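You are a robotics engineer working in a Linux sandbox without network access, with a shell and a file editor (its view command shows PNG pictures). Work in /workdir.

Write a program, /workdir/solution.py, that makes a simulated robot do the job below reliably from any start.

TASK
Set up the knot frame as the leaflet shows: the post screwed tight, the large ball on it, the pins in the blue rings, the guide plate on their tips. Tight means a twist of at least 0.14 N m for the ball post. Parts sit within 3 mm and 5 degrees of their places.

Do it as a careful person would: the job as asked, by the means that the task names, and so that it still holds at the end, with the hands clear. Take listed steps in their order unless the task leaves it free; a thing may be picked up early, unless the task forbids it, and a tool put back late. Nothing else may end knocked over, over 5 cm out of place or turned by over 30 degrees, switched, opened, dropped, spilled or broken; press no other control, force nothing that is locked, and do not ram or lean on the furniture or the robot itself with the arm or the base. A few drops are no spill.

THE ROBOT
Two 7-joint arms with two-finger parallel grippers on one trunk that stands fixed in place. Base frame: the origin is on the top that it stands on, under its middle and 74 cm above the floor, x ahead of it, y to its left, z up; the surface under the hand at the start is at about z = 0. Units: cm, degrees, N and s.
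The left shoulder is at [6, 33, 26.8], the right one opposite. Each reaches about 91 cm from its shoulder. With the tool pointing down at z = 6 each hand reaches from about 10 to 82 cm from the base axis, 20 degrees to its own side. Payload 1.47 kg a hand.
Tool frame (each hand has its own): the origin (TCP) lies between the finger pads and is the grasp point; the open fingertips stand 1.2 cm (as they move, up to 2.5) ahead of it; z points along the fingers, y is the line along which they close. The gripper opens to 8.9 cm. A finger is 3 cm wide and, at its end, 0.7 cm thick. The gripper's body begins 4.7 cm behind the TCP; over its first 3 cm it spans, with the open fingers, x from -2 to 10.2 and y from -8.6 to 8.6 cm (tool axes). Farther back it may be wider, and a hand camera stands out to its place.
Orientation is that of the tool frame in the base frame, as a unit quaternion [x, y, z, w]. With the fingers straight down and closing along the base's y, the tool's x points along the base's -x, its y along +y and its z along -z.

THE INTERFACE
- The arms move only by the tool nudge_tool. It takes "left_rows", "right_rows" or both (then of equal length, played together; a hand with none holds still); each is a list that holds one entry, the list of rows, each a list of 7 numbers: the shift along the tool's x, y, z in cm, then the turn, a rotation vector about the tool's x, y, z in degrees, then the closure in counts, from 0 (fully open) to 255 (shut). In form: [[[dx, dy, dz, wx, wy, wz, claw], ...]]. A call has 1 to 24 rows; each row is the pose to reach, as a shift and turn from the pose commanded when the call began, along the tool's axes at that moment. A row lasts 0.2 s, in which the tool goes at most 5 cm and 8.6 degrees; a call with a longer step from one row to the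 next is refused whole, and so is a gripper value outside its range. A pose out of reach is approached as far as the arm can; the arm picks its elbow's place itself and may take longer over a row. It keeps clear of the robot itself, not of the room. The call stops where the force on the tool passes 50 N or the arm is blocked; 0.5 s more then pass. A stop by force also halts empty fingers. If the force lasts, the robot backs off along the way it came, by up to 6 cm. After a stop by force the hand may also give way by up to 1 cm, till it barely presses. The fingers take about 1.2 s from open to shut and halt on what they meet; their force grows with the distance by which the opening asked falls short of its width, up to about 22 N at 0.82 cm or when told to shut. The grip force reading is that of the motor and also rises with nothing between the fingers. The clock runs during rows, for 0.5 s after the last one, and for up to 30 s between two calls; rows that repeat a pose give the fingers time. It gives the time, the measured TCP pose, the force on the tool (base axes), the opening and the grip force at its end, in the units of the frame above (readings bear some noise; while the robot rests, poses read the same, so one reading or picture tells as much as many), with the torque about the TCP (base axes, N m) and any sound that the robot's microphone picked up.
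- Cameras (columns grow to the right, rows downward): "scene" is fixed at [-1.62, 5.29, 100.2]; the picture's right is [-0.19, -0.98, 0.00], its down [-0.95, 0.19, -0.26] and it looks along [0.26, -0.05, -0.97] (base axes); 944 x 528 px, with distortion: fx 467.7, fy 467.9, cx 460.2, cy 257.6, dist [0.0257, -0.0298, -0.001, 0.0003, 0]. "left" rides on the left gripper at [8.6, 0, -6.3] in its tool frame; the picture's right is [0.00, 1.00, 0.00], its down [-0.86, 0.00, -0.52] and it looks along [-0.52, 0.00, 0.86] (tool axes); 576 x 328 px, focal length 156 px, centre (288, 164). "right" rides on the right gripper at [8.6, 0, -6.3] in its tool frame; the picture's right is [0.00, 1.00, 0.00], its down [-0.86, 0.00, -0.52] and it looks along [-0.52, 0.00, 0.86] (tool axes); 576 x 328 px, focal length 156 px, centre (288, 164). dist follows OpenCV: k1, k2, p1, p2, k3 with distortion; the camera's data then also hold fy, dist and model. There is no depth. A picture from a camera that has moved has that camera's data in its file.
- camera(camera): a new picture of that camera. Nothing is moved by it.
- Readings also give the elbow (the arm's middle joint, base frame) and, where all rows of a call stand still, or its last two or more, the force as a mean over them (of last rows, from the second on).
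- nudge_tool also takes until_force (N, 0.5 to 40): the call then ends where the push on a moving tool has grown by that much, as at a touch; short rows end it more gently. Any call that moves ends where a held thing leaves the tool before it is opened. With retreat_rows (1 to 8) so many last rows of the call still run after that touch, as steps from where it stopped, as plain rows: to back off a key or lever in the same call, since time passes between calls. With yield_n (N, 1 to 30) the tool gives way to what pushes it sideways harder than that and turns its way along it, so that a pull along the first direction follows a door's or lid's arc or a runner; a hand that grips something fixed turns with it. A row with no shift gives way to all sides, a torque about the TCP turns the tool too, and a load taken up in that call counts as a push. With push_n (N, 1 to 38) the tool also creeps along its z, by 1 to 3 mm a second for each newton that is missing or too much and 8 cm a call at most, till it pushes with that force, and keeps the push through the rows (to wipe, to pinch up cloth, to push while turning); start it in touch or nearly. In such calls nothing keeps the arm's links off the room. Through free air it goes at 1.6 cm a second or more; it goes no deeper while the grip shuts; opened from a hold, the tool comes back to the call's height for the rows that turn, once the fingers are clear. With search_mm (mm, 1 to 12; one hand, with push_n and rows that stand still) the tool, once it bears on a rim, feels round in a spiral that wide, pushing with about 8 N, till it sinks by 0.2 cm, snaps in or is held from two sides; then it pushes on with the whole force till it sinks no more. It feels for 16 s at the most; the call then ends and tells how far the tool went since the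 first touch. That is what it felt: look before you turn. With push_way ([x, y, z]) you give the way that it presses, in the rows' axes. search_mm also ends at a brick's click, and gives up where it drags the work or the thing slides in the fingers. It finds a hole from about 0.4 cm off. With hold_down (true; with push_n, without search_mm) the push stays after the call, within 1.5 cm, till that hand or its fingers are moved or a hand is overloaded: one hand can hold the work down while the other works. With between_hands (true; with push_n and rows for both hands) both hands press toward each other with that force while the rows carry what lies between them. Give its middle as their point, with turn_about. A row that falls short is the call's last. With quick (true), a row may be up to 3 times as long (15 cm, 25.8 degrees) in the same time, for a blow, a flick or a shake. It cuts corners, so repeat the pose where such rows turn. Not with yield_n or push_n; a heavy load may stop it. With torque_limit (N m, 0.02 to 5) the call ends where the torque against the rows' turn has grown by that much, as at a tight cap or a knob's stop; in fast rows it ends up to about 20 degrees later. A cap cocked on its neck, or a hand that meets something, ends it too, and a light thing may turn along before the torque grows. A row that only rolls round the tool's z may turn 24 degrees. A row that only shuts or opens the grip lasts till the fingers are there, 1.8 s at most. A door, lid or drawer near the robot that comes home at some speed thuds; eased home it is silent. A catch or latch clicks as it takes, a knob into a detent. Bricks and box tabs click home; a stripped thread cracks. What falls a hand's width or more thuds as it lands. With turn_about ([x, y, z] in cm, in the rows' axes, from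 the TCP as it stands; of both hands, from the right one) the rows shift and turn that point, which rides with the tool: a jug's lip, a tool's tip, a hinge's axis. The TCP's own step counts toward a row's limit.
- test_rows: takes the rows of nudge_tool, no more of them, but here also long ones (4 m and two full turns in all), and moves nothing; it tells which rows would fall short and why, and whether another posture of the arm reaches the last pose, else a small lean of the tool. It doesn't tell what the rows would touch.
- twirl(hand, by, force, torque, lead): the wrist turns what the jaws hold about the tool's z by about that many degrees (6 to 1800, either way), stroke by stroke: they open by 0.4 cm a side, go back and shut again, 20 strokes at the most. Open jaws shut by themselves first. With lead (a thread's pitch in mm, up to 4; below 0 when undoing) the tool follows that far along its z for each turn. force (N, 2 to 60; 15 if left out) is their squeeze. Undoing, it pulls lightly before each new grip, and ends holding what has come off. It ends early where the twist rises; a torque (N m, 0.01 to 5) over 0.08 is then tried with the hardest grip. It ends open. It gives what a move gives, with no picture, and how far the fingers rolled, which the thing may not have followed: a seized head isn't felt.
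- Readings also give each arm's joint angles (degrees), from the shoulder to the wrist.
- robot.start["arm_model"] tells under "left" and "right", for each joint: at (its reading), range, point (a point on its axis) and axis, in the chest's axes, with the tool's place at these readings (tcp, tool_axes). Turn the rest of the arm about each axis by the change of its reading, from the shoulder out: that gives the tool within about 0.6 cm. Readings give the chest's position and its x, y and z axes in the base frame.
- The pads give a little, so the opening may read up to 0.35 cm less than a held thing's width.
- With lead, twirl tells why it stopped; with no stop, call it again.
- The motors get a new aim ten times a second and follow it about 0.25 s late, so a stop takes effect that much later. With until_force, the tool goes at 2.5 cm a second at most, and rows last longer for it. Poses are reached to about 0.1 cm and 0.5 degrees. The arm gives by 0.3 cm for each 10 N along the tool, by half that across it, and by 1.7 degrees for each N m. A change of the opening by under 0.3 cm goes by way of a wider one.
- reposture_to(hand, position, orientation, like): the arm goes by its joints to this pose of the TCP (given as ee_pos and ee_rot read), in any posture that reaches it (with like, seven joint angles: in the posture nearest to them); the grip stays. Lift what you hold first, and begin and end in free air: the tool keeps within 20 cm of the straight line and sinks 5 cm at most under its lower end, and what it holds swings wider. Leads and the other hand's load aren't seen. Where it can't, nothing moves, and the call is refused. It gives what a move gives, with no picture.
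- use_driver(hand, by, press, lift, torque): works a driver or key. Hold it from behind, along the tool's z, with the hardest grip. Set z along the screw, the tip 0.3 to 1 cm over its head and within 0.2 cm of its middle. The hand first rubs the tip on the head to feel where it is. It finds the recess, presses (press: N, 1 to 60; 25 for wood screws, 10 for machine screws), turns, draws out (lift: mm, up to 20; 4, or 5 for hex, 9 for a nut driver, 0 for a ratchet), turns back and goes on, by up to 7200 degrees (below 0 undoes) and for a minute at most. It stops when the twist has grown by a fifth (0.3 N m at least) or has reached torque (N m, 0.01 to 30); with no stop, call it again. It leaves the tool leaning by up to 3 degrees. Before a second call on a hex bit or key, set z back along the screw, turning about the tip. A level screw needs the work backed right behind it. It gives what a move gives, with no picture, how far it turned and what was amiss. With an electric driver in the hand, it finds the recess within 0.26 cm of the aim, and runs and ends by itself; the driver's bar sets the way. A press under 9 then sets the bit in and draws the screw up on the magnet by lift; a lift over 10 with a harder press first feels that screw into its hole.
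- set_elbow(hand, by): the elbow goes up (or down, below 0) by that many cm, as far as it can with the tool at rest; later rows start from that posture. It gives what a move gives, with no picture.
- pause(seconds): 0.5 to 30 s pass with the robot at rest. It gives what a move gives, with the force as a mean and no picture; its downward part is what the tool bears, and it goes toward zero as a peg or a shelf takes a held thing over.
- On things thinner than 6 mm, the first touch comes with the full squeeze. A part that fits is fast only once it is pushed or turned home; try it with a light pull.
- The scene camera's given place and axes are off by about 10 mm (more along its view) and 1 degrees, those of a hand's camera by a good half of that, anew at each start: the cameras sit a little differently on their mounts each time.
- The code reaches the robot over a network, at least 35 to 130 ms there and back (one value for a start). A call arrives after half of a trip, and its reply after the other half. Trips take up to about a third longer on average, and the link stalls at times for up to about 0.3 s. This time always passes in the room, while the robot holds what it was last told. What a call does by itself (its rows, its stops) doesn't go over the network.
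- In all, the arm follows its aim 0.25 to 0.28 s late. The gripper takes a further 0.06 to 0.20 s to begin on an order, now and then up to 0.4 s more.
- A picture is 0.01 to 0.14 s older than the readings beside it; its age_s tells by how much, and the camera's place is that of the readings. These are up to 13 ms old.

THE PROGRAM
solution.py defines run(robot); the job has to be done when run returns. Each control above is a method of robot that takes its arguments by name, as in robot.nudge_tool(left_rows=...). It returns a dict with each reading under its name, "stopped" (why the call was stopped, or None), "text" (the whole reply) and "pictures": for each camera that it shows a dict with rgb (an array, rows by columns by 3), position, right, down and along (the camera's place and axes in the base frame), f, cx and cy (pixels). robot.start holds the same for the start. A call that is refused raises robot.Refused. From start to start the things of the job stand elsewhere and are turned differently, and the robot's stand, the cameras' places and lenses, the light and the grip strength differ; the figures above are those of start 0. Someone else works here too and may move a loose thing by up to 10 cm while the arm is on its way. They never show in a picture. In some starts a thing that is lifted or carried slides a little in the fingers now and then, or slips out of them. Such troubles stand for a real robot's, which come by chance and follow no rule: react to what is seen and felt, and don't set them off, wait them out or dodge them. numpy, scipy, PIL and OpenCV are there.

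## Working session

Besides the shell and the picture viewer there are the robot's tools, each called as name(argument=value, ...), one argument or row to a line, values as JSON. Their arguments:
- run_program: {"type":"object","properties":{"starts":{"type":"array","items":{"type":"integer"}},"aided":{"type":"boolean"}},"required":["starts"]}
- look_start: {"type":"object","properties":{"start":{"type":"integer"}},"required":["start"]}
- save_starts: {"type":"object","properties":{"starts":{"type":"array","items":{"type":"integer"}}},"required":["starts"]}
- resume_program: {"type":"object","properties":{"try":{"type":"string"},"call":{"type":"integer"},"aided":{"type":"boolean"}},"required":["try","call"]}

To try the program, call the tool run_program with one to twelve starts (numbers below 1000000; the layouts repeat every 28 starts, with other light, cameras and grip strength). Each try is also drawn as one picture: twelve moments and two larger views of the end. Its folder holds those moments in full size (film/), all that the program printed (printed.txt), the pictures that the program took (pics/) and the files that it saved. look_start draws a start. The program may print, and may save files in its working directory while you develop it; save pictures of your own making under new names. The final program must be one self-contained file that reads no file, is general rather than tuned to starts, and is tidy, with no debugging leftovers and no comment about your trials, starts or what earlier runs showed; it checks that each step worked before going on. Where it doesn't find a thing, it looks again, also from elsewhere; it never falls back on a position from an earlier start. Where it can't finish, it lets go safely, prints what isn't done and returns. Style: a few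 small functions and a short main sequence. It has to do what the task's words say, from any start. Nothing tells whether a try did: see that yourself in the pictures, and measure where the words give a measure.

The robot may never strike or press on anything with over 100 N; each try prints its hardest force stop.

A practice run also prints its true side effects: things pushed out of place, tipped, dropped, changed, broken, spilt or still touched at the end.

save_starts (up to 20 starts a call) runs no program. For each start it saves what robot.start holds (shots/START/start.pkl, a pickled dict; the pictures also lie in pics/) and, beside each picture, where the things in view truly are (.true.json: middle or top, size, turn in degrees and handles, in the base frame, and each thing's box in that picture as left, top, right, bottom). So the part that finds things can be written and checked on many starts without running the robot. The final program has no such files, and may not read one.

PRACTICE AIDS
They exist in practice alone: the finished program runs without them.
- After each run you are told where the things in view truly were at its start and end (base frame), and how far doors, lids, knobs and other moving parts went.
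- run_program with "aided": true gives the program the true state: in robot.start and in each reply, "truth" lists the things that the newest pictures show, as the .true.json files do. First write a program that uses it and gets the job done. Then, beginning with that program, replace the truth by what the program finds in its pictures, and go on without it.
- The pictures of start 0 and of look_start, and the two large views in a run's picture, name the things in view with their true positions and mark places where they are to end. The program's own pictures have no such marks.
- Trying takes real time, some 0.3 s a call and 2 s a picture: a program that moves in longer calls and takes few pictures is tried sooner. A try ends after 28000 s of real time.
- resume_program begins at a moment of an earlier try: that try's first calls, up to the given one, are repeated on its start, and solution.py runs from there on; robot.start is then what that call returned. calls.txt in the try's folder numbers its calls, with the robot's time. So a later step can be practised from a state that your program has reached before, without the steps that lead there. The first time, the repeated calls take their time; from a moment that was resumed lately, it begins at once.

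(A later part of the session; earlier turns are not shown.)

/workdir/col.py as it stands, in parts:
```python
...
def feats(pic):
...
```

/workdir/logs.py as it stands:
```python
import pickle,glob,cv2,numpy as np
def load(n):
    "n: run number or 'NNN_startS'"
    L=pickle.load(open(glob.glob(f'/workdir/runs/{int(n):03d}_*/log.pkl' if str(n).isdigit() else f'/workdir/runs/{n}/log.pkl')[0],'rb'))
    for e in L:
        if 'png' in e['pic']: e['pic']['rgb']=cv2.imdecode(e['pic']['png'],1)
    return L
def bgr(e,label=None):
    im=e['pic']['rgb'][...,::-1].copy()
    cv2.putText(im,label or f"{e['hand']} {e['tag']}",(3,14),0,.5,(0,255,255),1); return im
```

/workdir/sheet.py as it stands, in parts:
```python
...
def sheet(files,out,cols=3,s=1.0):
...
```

View /workdir/v/a.png

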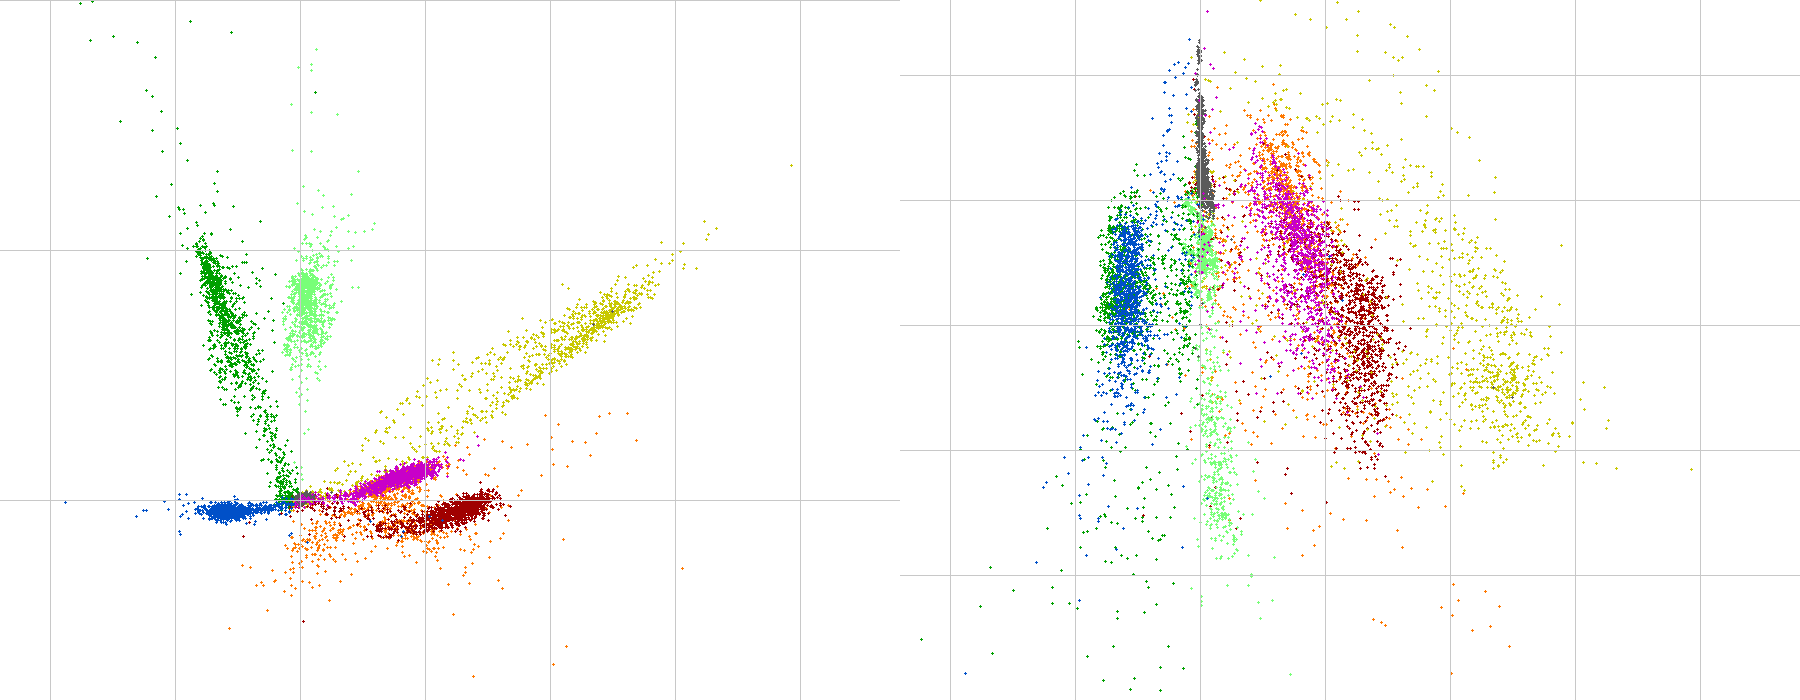

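```bash
cd /workdir && cat > t2.py <<'E'
from col import *
TONES={'grey':[(0,0)],'slate':[(-0.27,-0.02)],'green':[(-0.31,0.4),(-0.2,0.2)],'wood':[(0.27,0.02),(0.43,0.05)],'brown':[(0.63,-0.02),(0.48,-0.05)],
 'brass':[(1.15,0.33),(0.75,0.22),(0.4,0.18)],'ring':[(0.5,-0.2),(0.1,-0.14),(-0.3,-0.2)],'other':[(0.03,0.38),(-0.9,-0.05),(1.5,-0.15),(0.9,-0.45)]}
COL={'grey':(128,128,128),'slate':(200,80,0),'green':(0,160,0),'wood':(120,200,255),'brown':(0,0,160),'brass':(0,230,230),'ring':(255,0,255),'other':(255,255,255)}
def cls(e):
    f=feats(e['pic']); g=cv2.GaussianBlur(f,(0,0),.7)
    d=np.stack([np.min([(g[...,0]-a)**2+4*(g[...,1]-b)**2 for a,b in v],0) for v in TONES.values()],-1)
    p=np.exp(-(d-d.min(-1,keepdims=True))/.015); p/=p.sum(-1,keepdims=True)
    u=np.clip(f*(80,80,60)+128,0,255).astype(np.uint8); bg=(cv2.medianBlur(u,21).astype(np.float32)-128)/(80,80,60)
    pin=p[...,0]*np.clip(np.linalg.norm(f-bg,axis=2)/.15-.2,0,1)
    return (p@np.array(list(COL.values()),float)).astype(np.uint8),np.dstack([(pin*255).astype(np.uint8)]*3)
A=load('012_start8');B=load('012_start24');C=load('012_start23');D=load('012_start3')
s=lambda L,t:[e for e in L if e['tag']==t]
ims=[]
for e in [s(A,'search')[-1],s(B,'search')[-2],C[1],C[4],s(D,'held pin')[3],D[1]]:
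    ims+=[i[:215] for i in(bgr(e),*cls(e))]
sheet(ims,'v/a.png',3,1.0)
E
python3 t2.py
```

```text
(no output)
```

View /workdir/v/a.png

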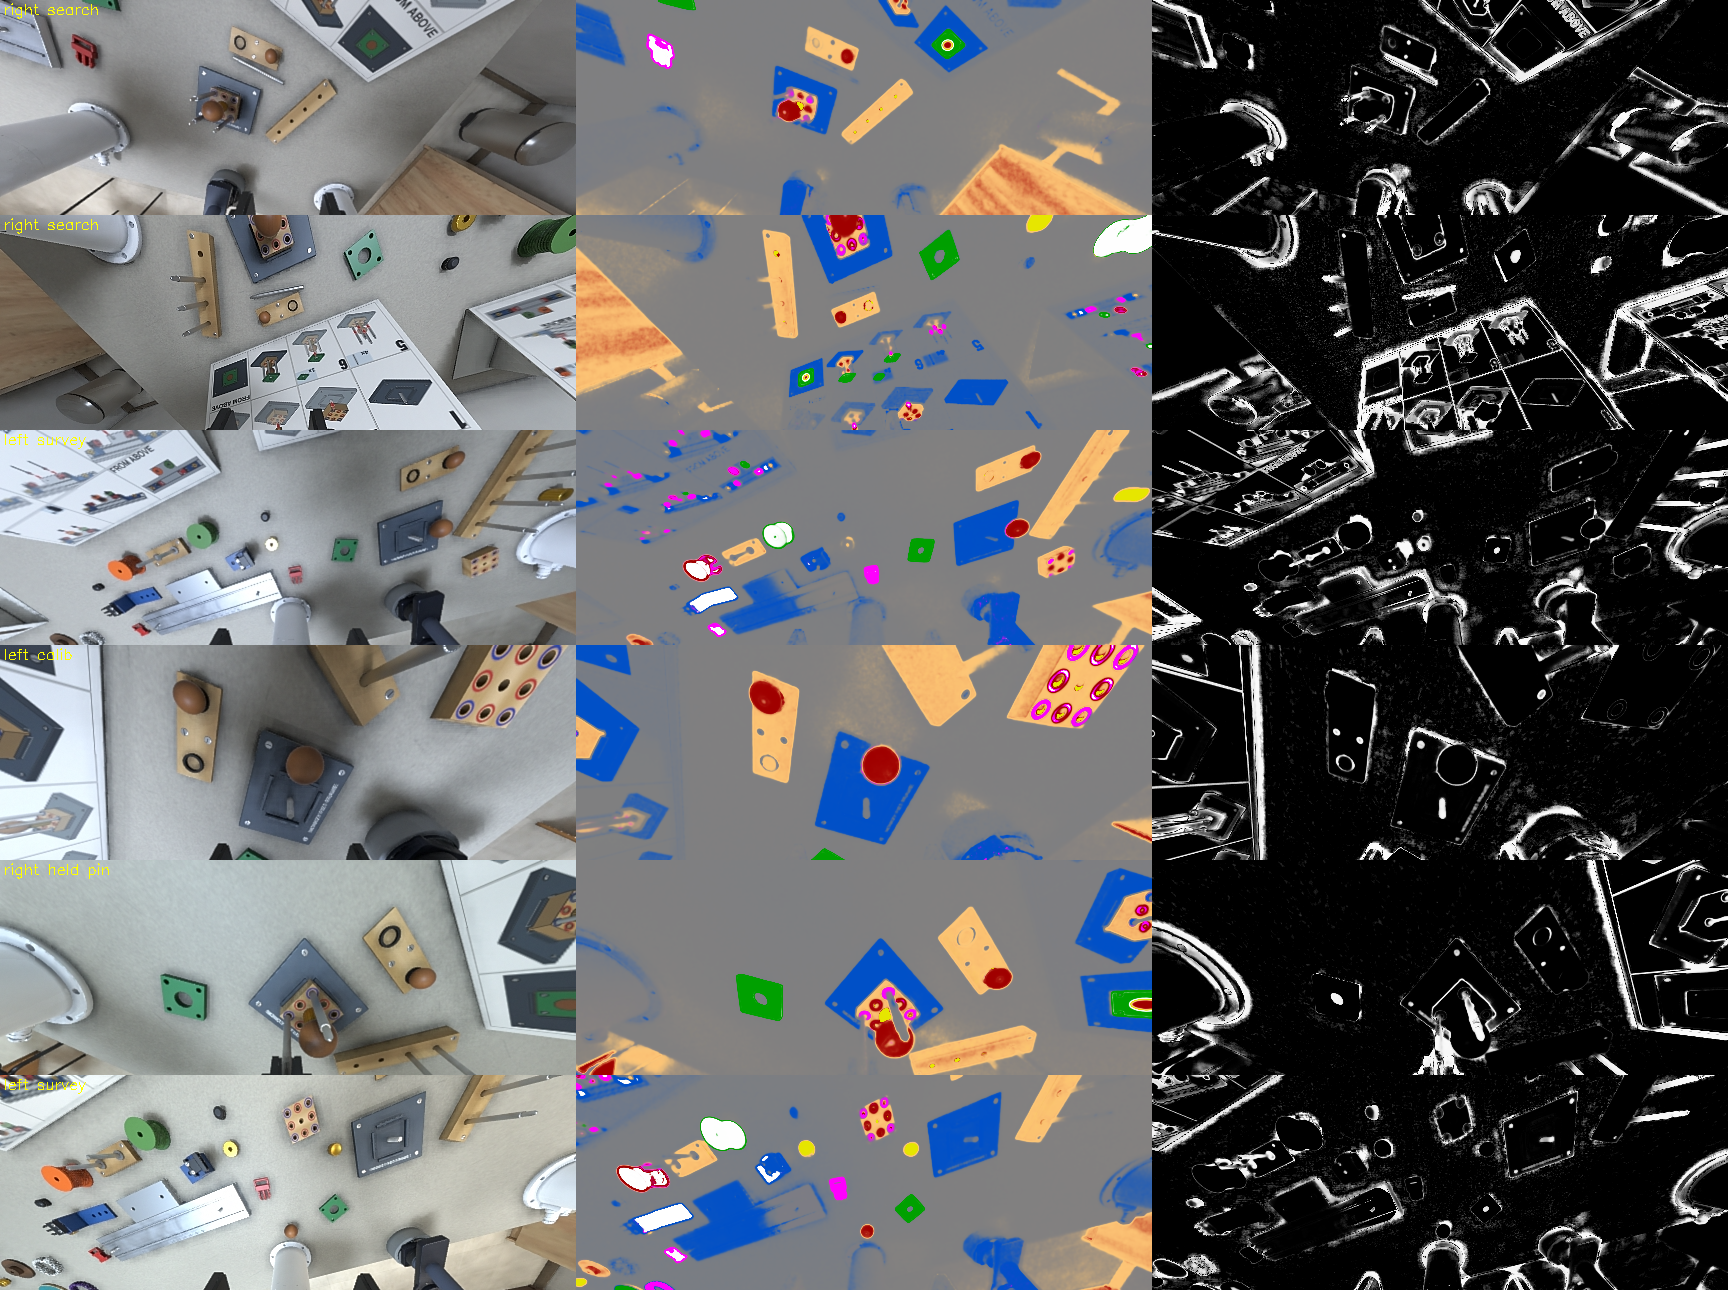

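```bash
cd /workdir && cat > t3.py <<'E'
from col import *
ims=[]
for s in range(0,28,1):
    st=pickle.load(open(f'shots/{s}/start.pkl','rb'))
    pic=st['pictures']['left' if s%2 else 'right']
    f=feats(pic)
    if f is None: continue
    w=cv2.GaussianBlur(f[...,0],(0,0),1)
    ims.append(np.hstack([pic['rgb'][...,::-1],cv2.applyColorMap(np.clip(128+w/.2*128,0,255).astype(np.uint8),cv2.COLORMAP_JET)])[:230])
sheet(ims[:21],'v/a.png',3,.52)
E
python3 t3.py
```

```text
(no output)
```

View /workdir/v/a.png

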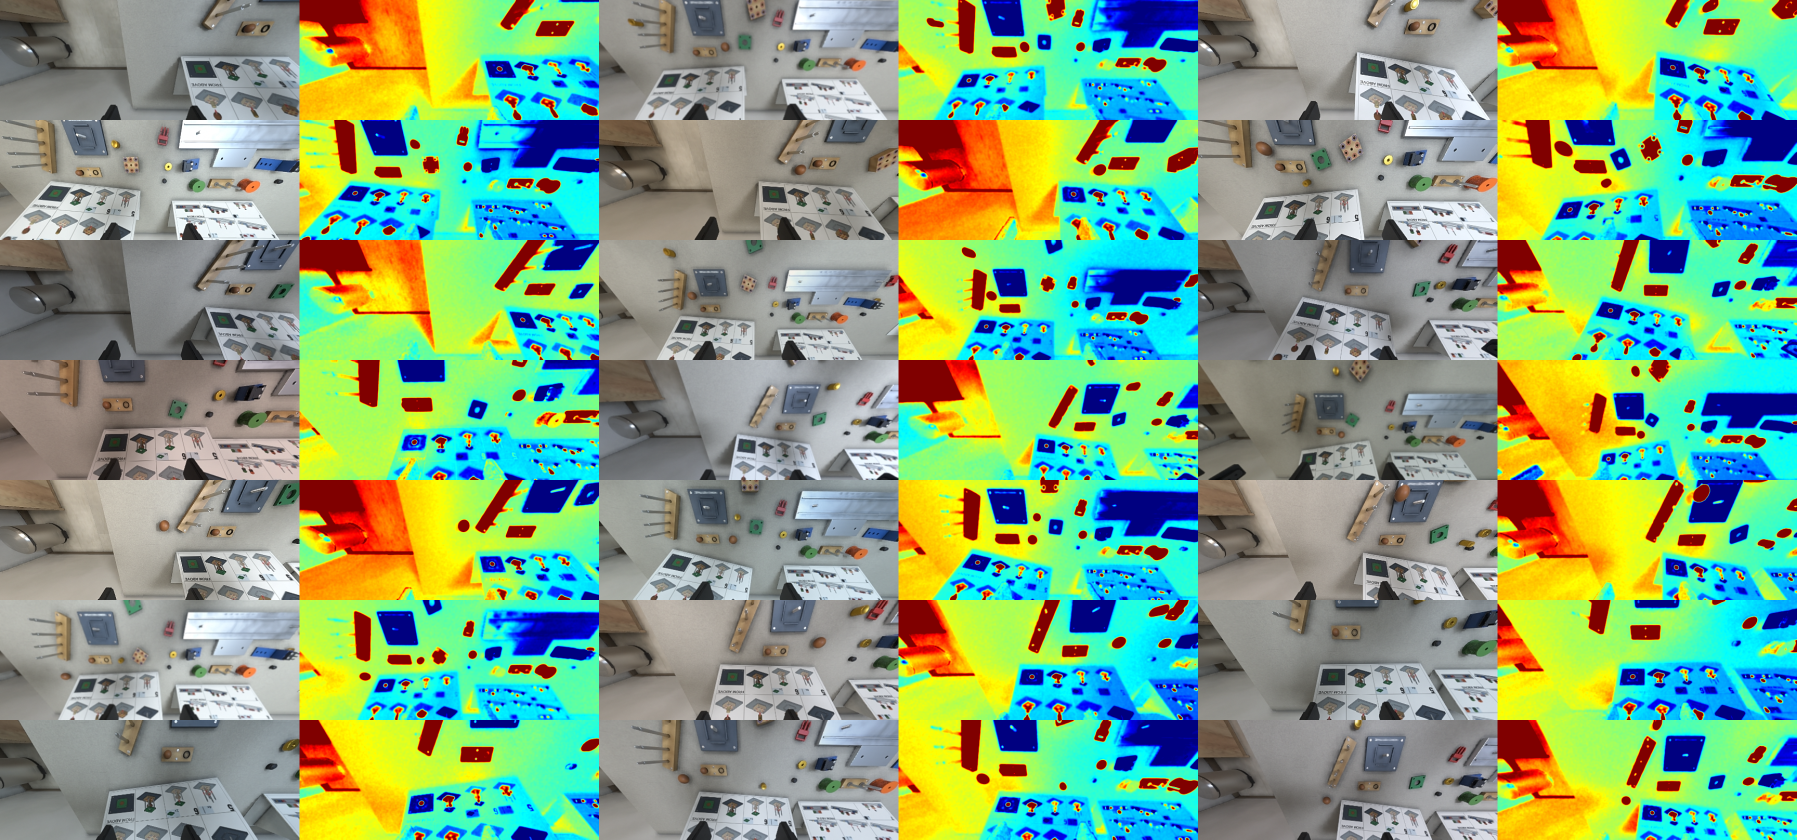

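```bash
cd /workdir && mkdir -p old && cp -r src old/src1 && cp solution.py old/solution_truth.py
python3 - <<'E'
import pickle,numpy as np
from scipy.spatial.transform import Rotation as R
np.set_printoptions(suppress=True,precision=3,linewidth=200)
for s in range(0,28,3):
    st=pickle.load(open(f'/workdir/shots/{s}/start.pkl','rb'))
    o=[]
    for h in('left','right'):
        p=st['pictures'][h]; M=R.from_quat(st[h+'_ee_rot']).as_matrix()
        o+=[M.T@(np.array(p['position'])-st[h+'_ee_pos']),M.T@p['along'],p['f'],p['cx'],p['cy']]
    print(s,*o, st['left_ee_pos'],st['right_ee_pos'])
print(p.keys(),p['position'],p['right'])
E
python3 -c "
from logs import *; from sheet import sheet
D=load(11)
s=lambda L,t:[e for e in L if e['tag']==t]
c=lambda e:bgr(e,' ')[40:300,158:418]
sheet([c(e) for e in s(D,'check pin block')[1:]+s(D,'held pin block')[-1:]+s(D,'check ball post')[1:]+s(D,'held ball post')[-1:]+s(D,'check guide plate')[-3:]+s(D,'held guide plate')[-1:]],'v/a.png',4,1.75)"
```

```text
0 [ 8.63 -0.04 -6.29] [-0.517  0.     0.856] 156.2 288.0 164.0 [ 8.64  0.06 -6.33] [-0.517 -0.001  0.856] 156.2 288.0 164.0 [44.32, 13.33, 27.7] [46.09, -34.14, 28.12]
3 [ 8.64  -0.053 -6.27 ] [-0.518  0.001  0.855] 156.2 288.0 164.0 [ 8.62  0.06 -6.35] [-0.518  0.002  0.855] 156.2 288.0 164.0 [43.01, 27.79, 31.93] [36.63, -13.81, 32.49]
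6 [ 8.62  0.03 -6.29] [-0.517 -0.001  0.856] 156.2 288.0 164.0 [ 8.58 -0.08 -6.36] [-0.516 -0.001  0.856] 156.2 288.0 164.0 [46.22, 2.26, 32.33] [39.18, -50.72, 28.96]
9 [ 8.78  0.   -6.22] [-0.518 -0.001  0.856] 156.2 288.0 164.0 [ 8.55  0.03 -6.34] [-0.518 -0.001  0.856] 156.2 288.0 164.0 [46.2, -2.7, 25.72] [40.72, -49.49, 30.27]
12 [ 8.65 -0.05 -6.28] [-0.516  0.     0.856] 156.2 288.0 164.0 [ 8.6   0.08 -6.35] [-0.516  0.     0.856] 156.2 288.0 164.0 [46.27, -0.64, 34.95] [43.56, -37.9, 29.61]
15 [ 8.638  0.    -6.257] [-0.517  0.002  0.856] 156.2 288.0 164.0 [ 8.56  0.   -6.34] [-0.517  0.001  0.856] 156.2 288.0 164.0 [39.42, 24.21, 33.68] [38.22, -8.45, 33.37]
18 [ 8.55 -0.08 -6.24] [-0.517  0.     0.856] 156.2 288.0 164.0 [ 8.71  0.06 -6.32] [-0.517 -0.     0.856] 156.2 288.0 164.0 [36.47, 14.23, 35.81] [44.23, -13.67, 25.61]
21 [ 8.62 -0.08 -6.26] [-0.517  0.001  0.856] 156.2 288.0 164.0 [ 8.67  0.05 -6.34] [-0.517  0.001  0.856] 156.2 288.0 164.0 [40.94, 21.6, 29.62] [36.83, -13.28, 33.2]
24 [ 8.557  0.02  -6.277] [-0.517 -0.002  0.856] 156.2 288.0 164.0 [ 8.64 -0.06 -6.33] [-0.518 -0.001  0.856] 156.2 288.0 164.0 [46.29, 0.83, 34.05] [37.78, -35.71, 32.24]
27 [ 8.65 -0.04 -6.26] [-0.517  0.001  0.856] 156.2 288.0 164.0 [ 8.61  0.05 -6.34] [-0.517  0.001  0.856] 156.2 288.0 164.0 [43.13, 16.78, 29.73] [42.32, -18.73, 26.84]
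dict_keys(['position', 'right', 'down', 'along', 'f', 'cx', 'cy', 'age_s', 'rgb']) [ 33.71 -18.68  33.18] [0.    1.    0.001]
```

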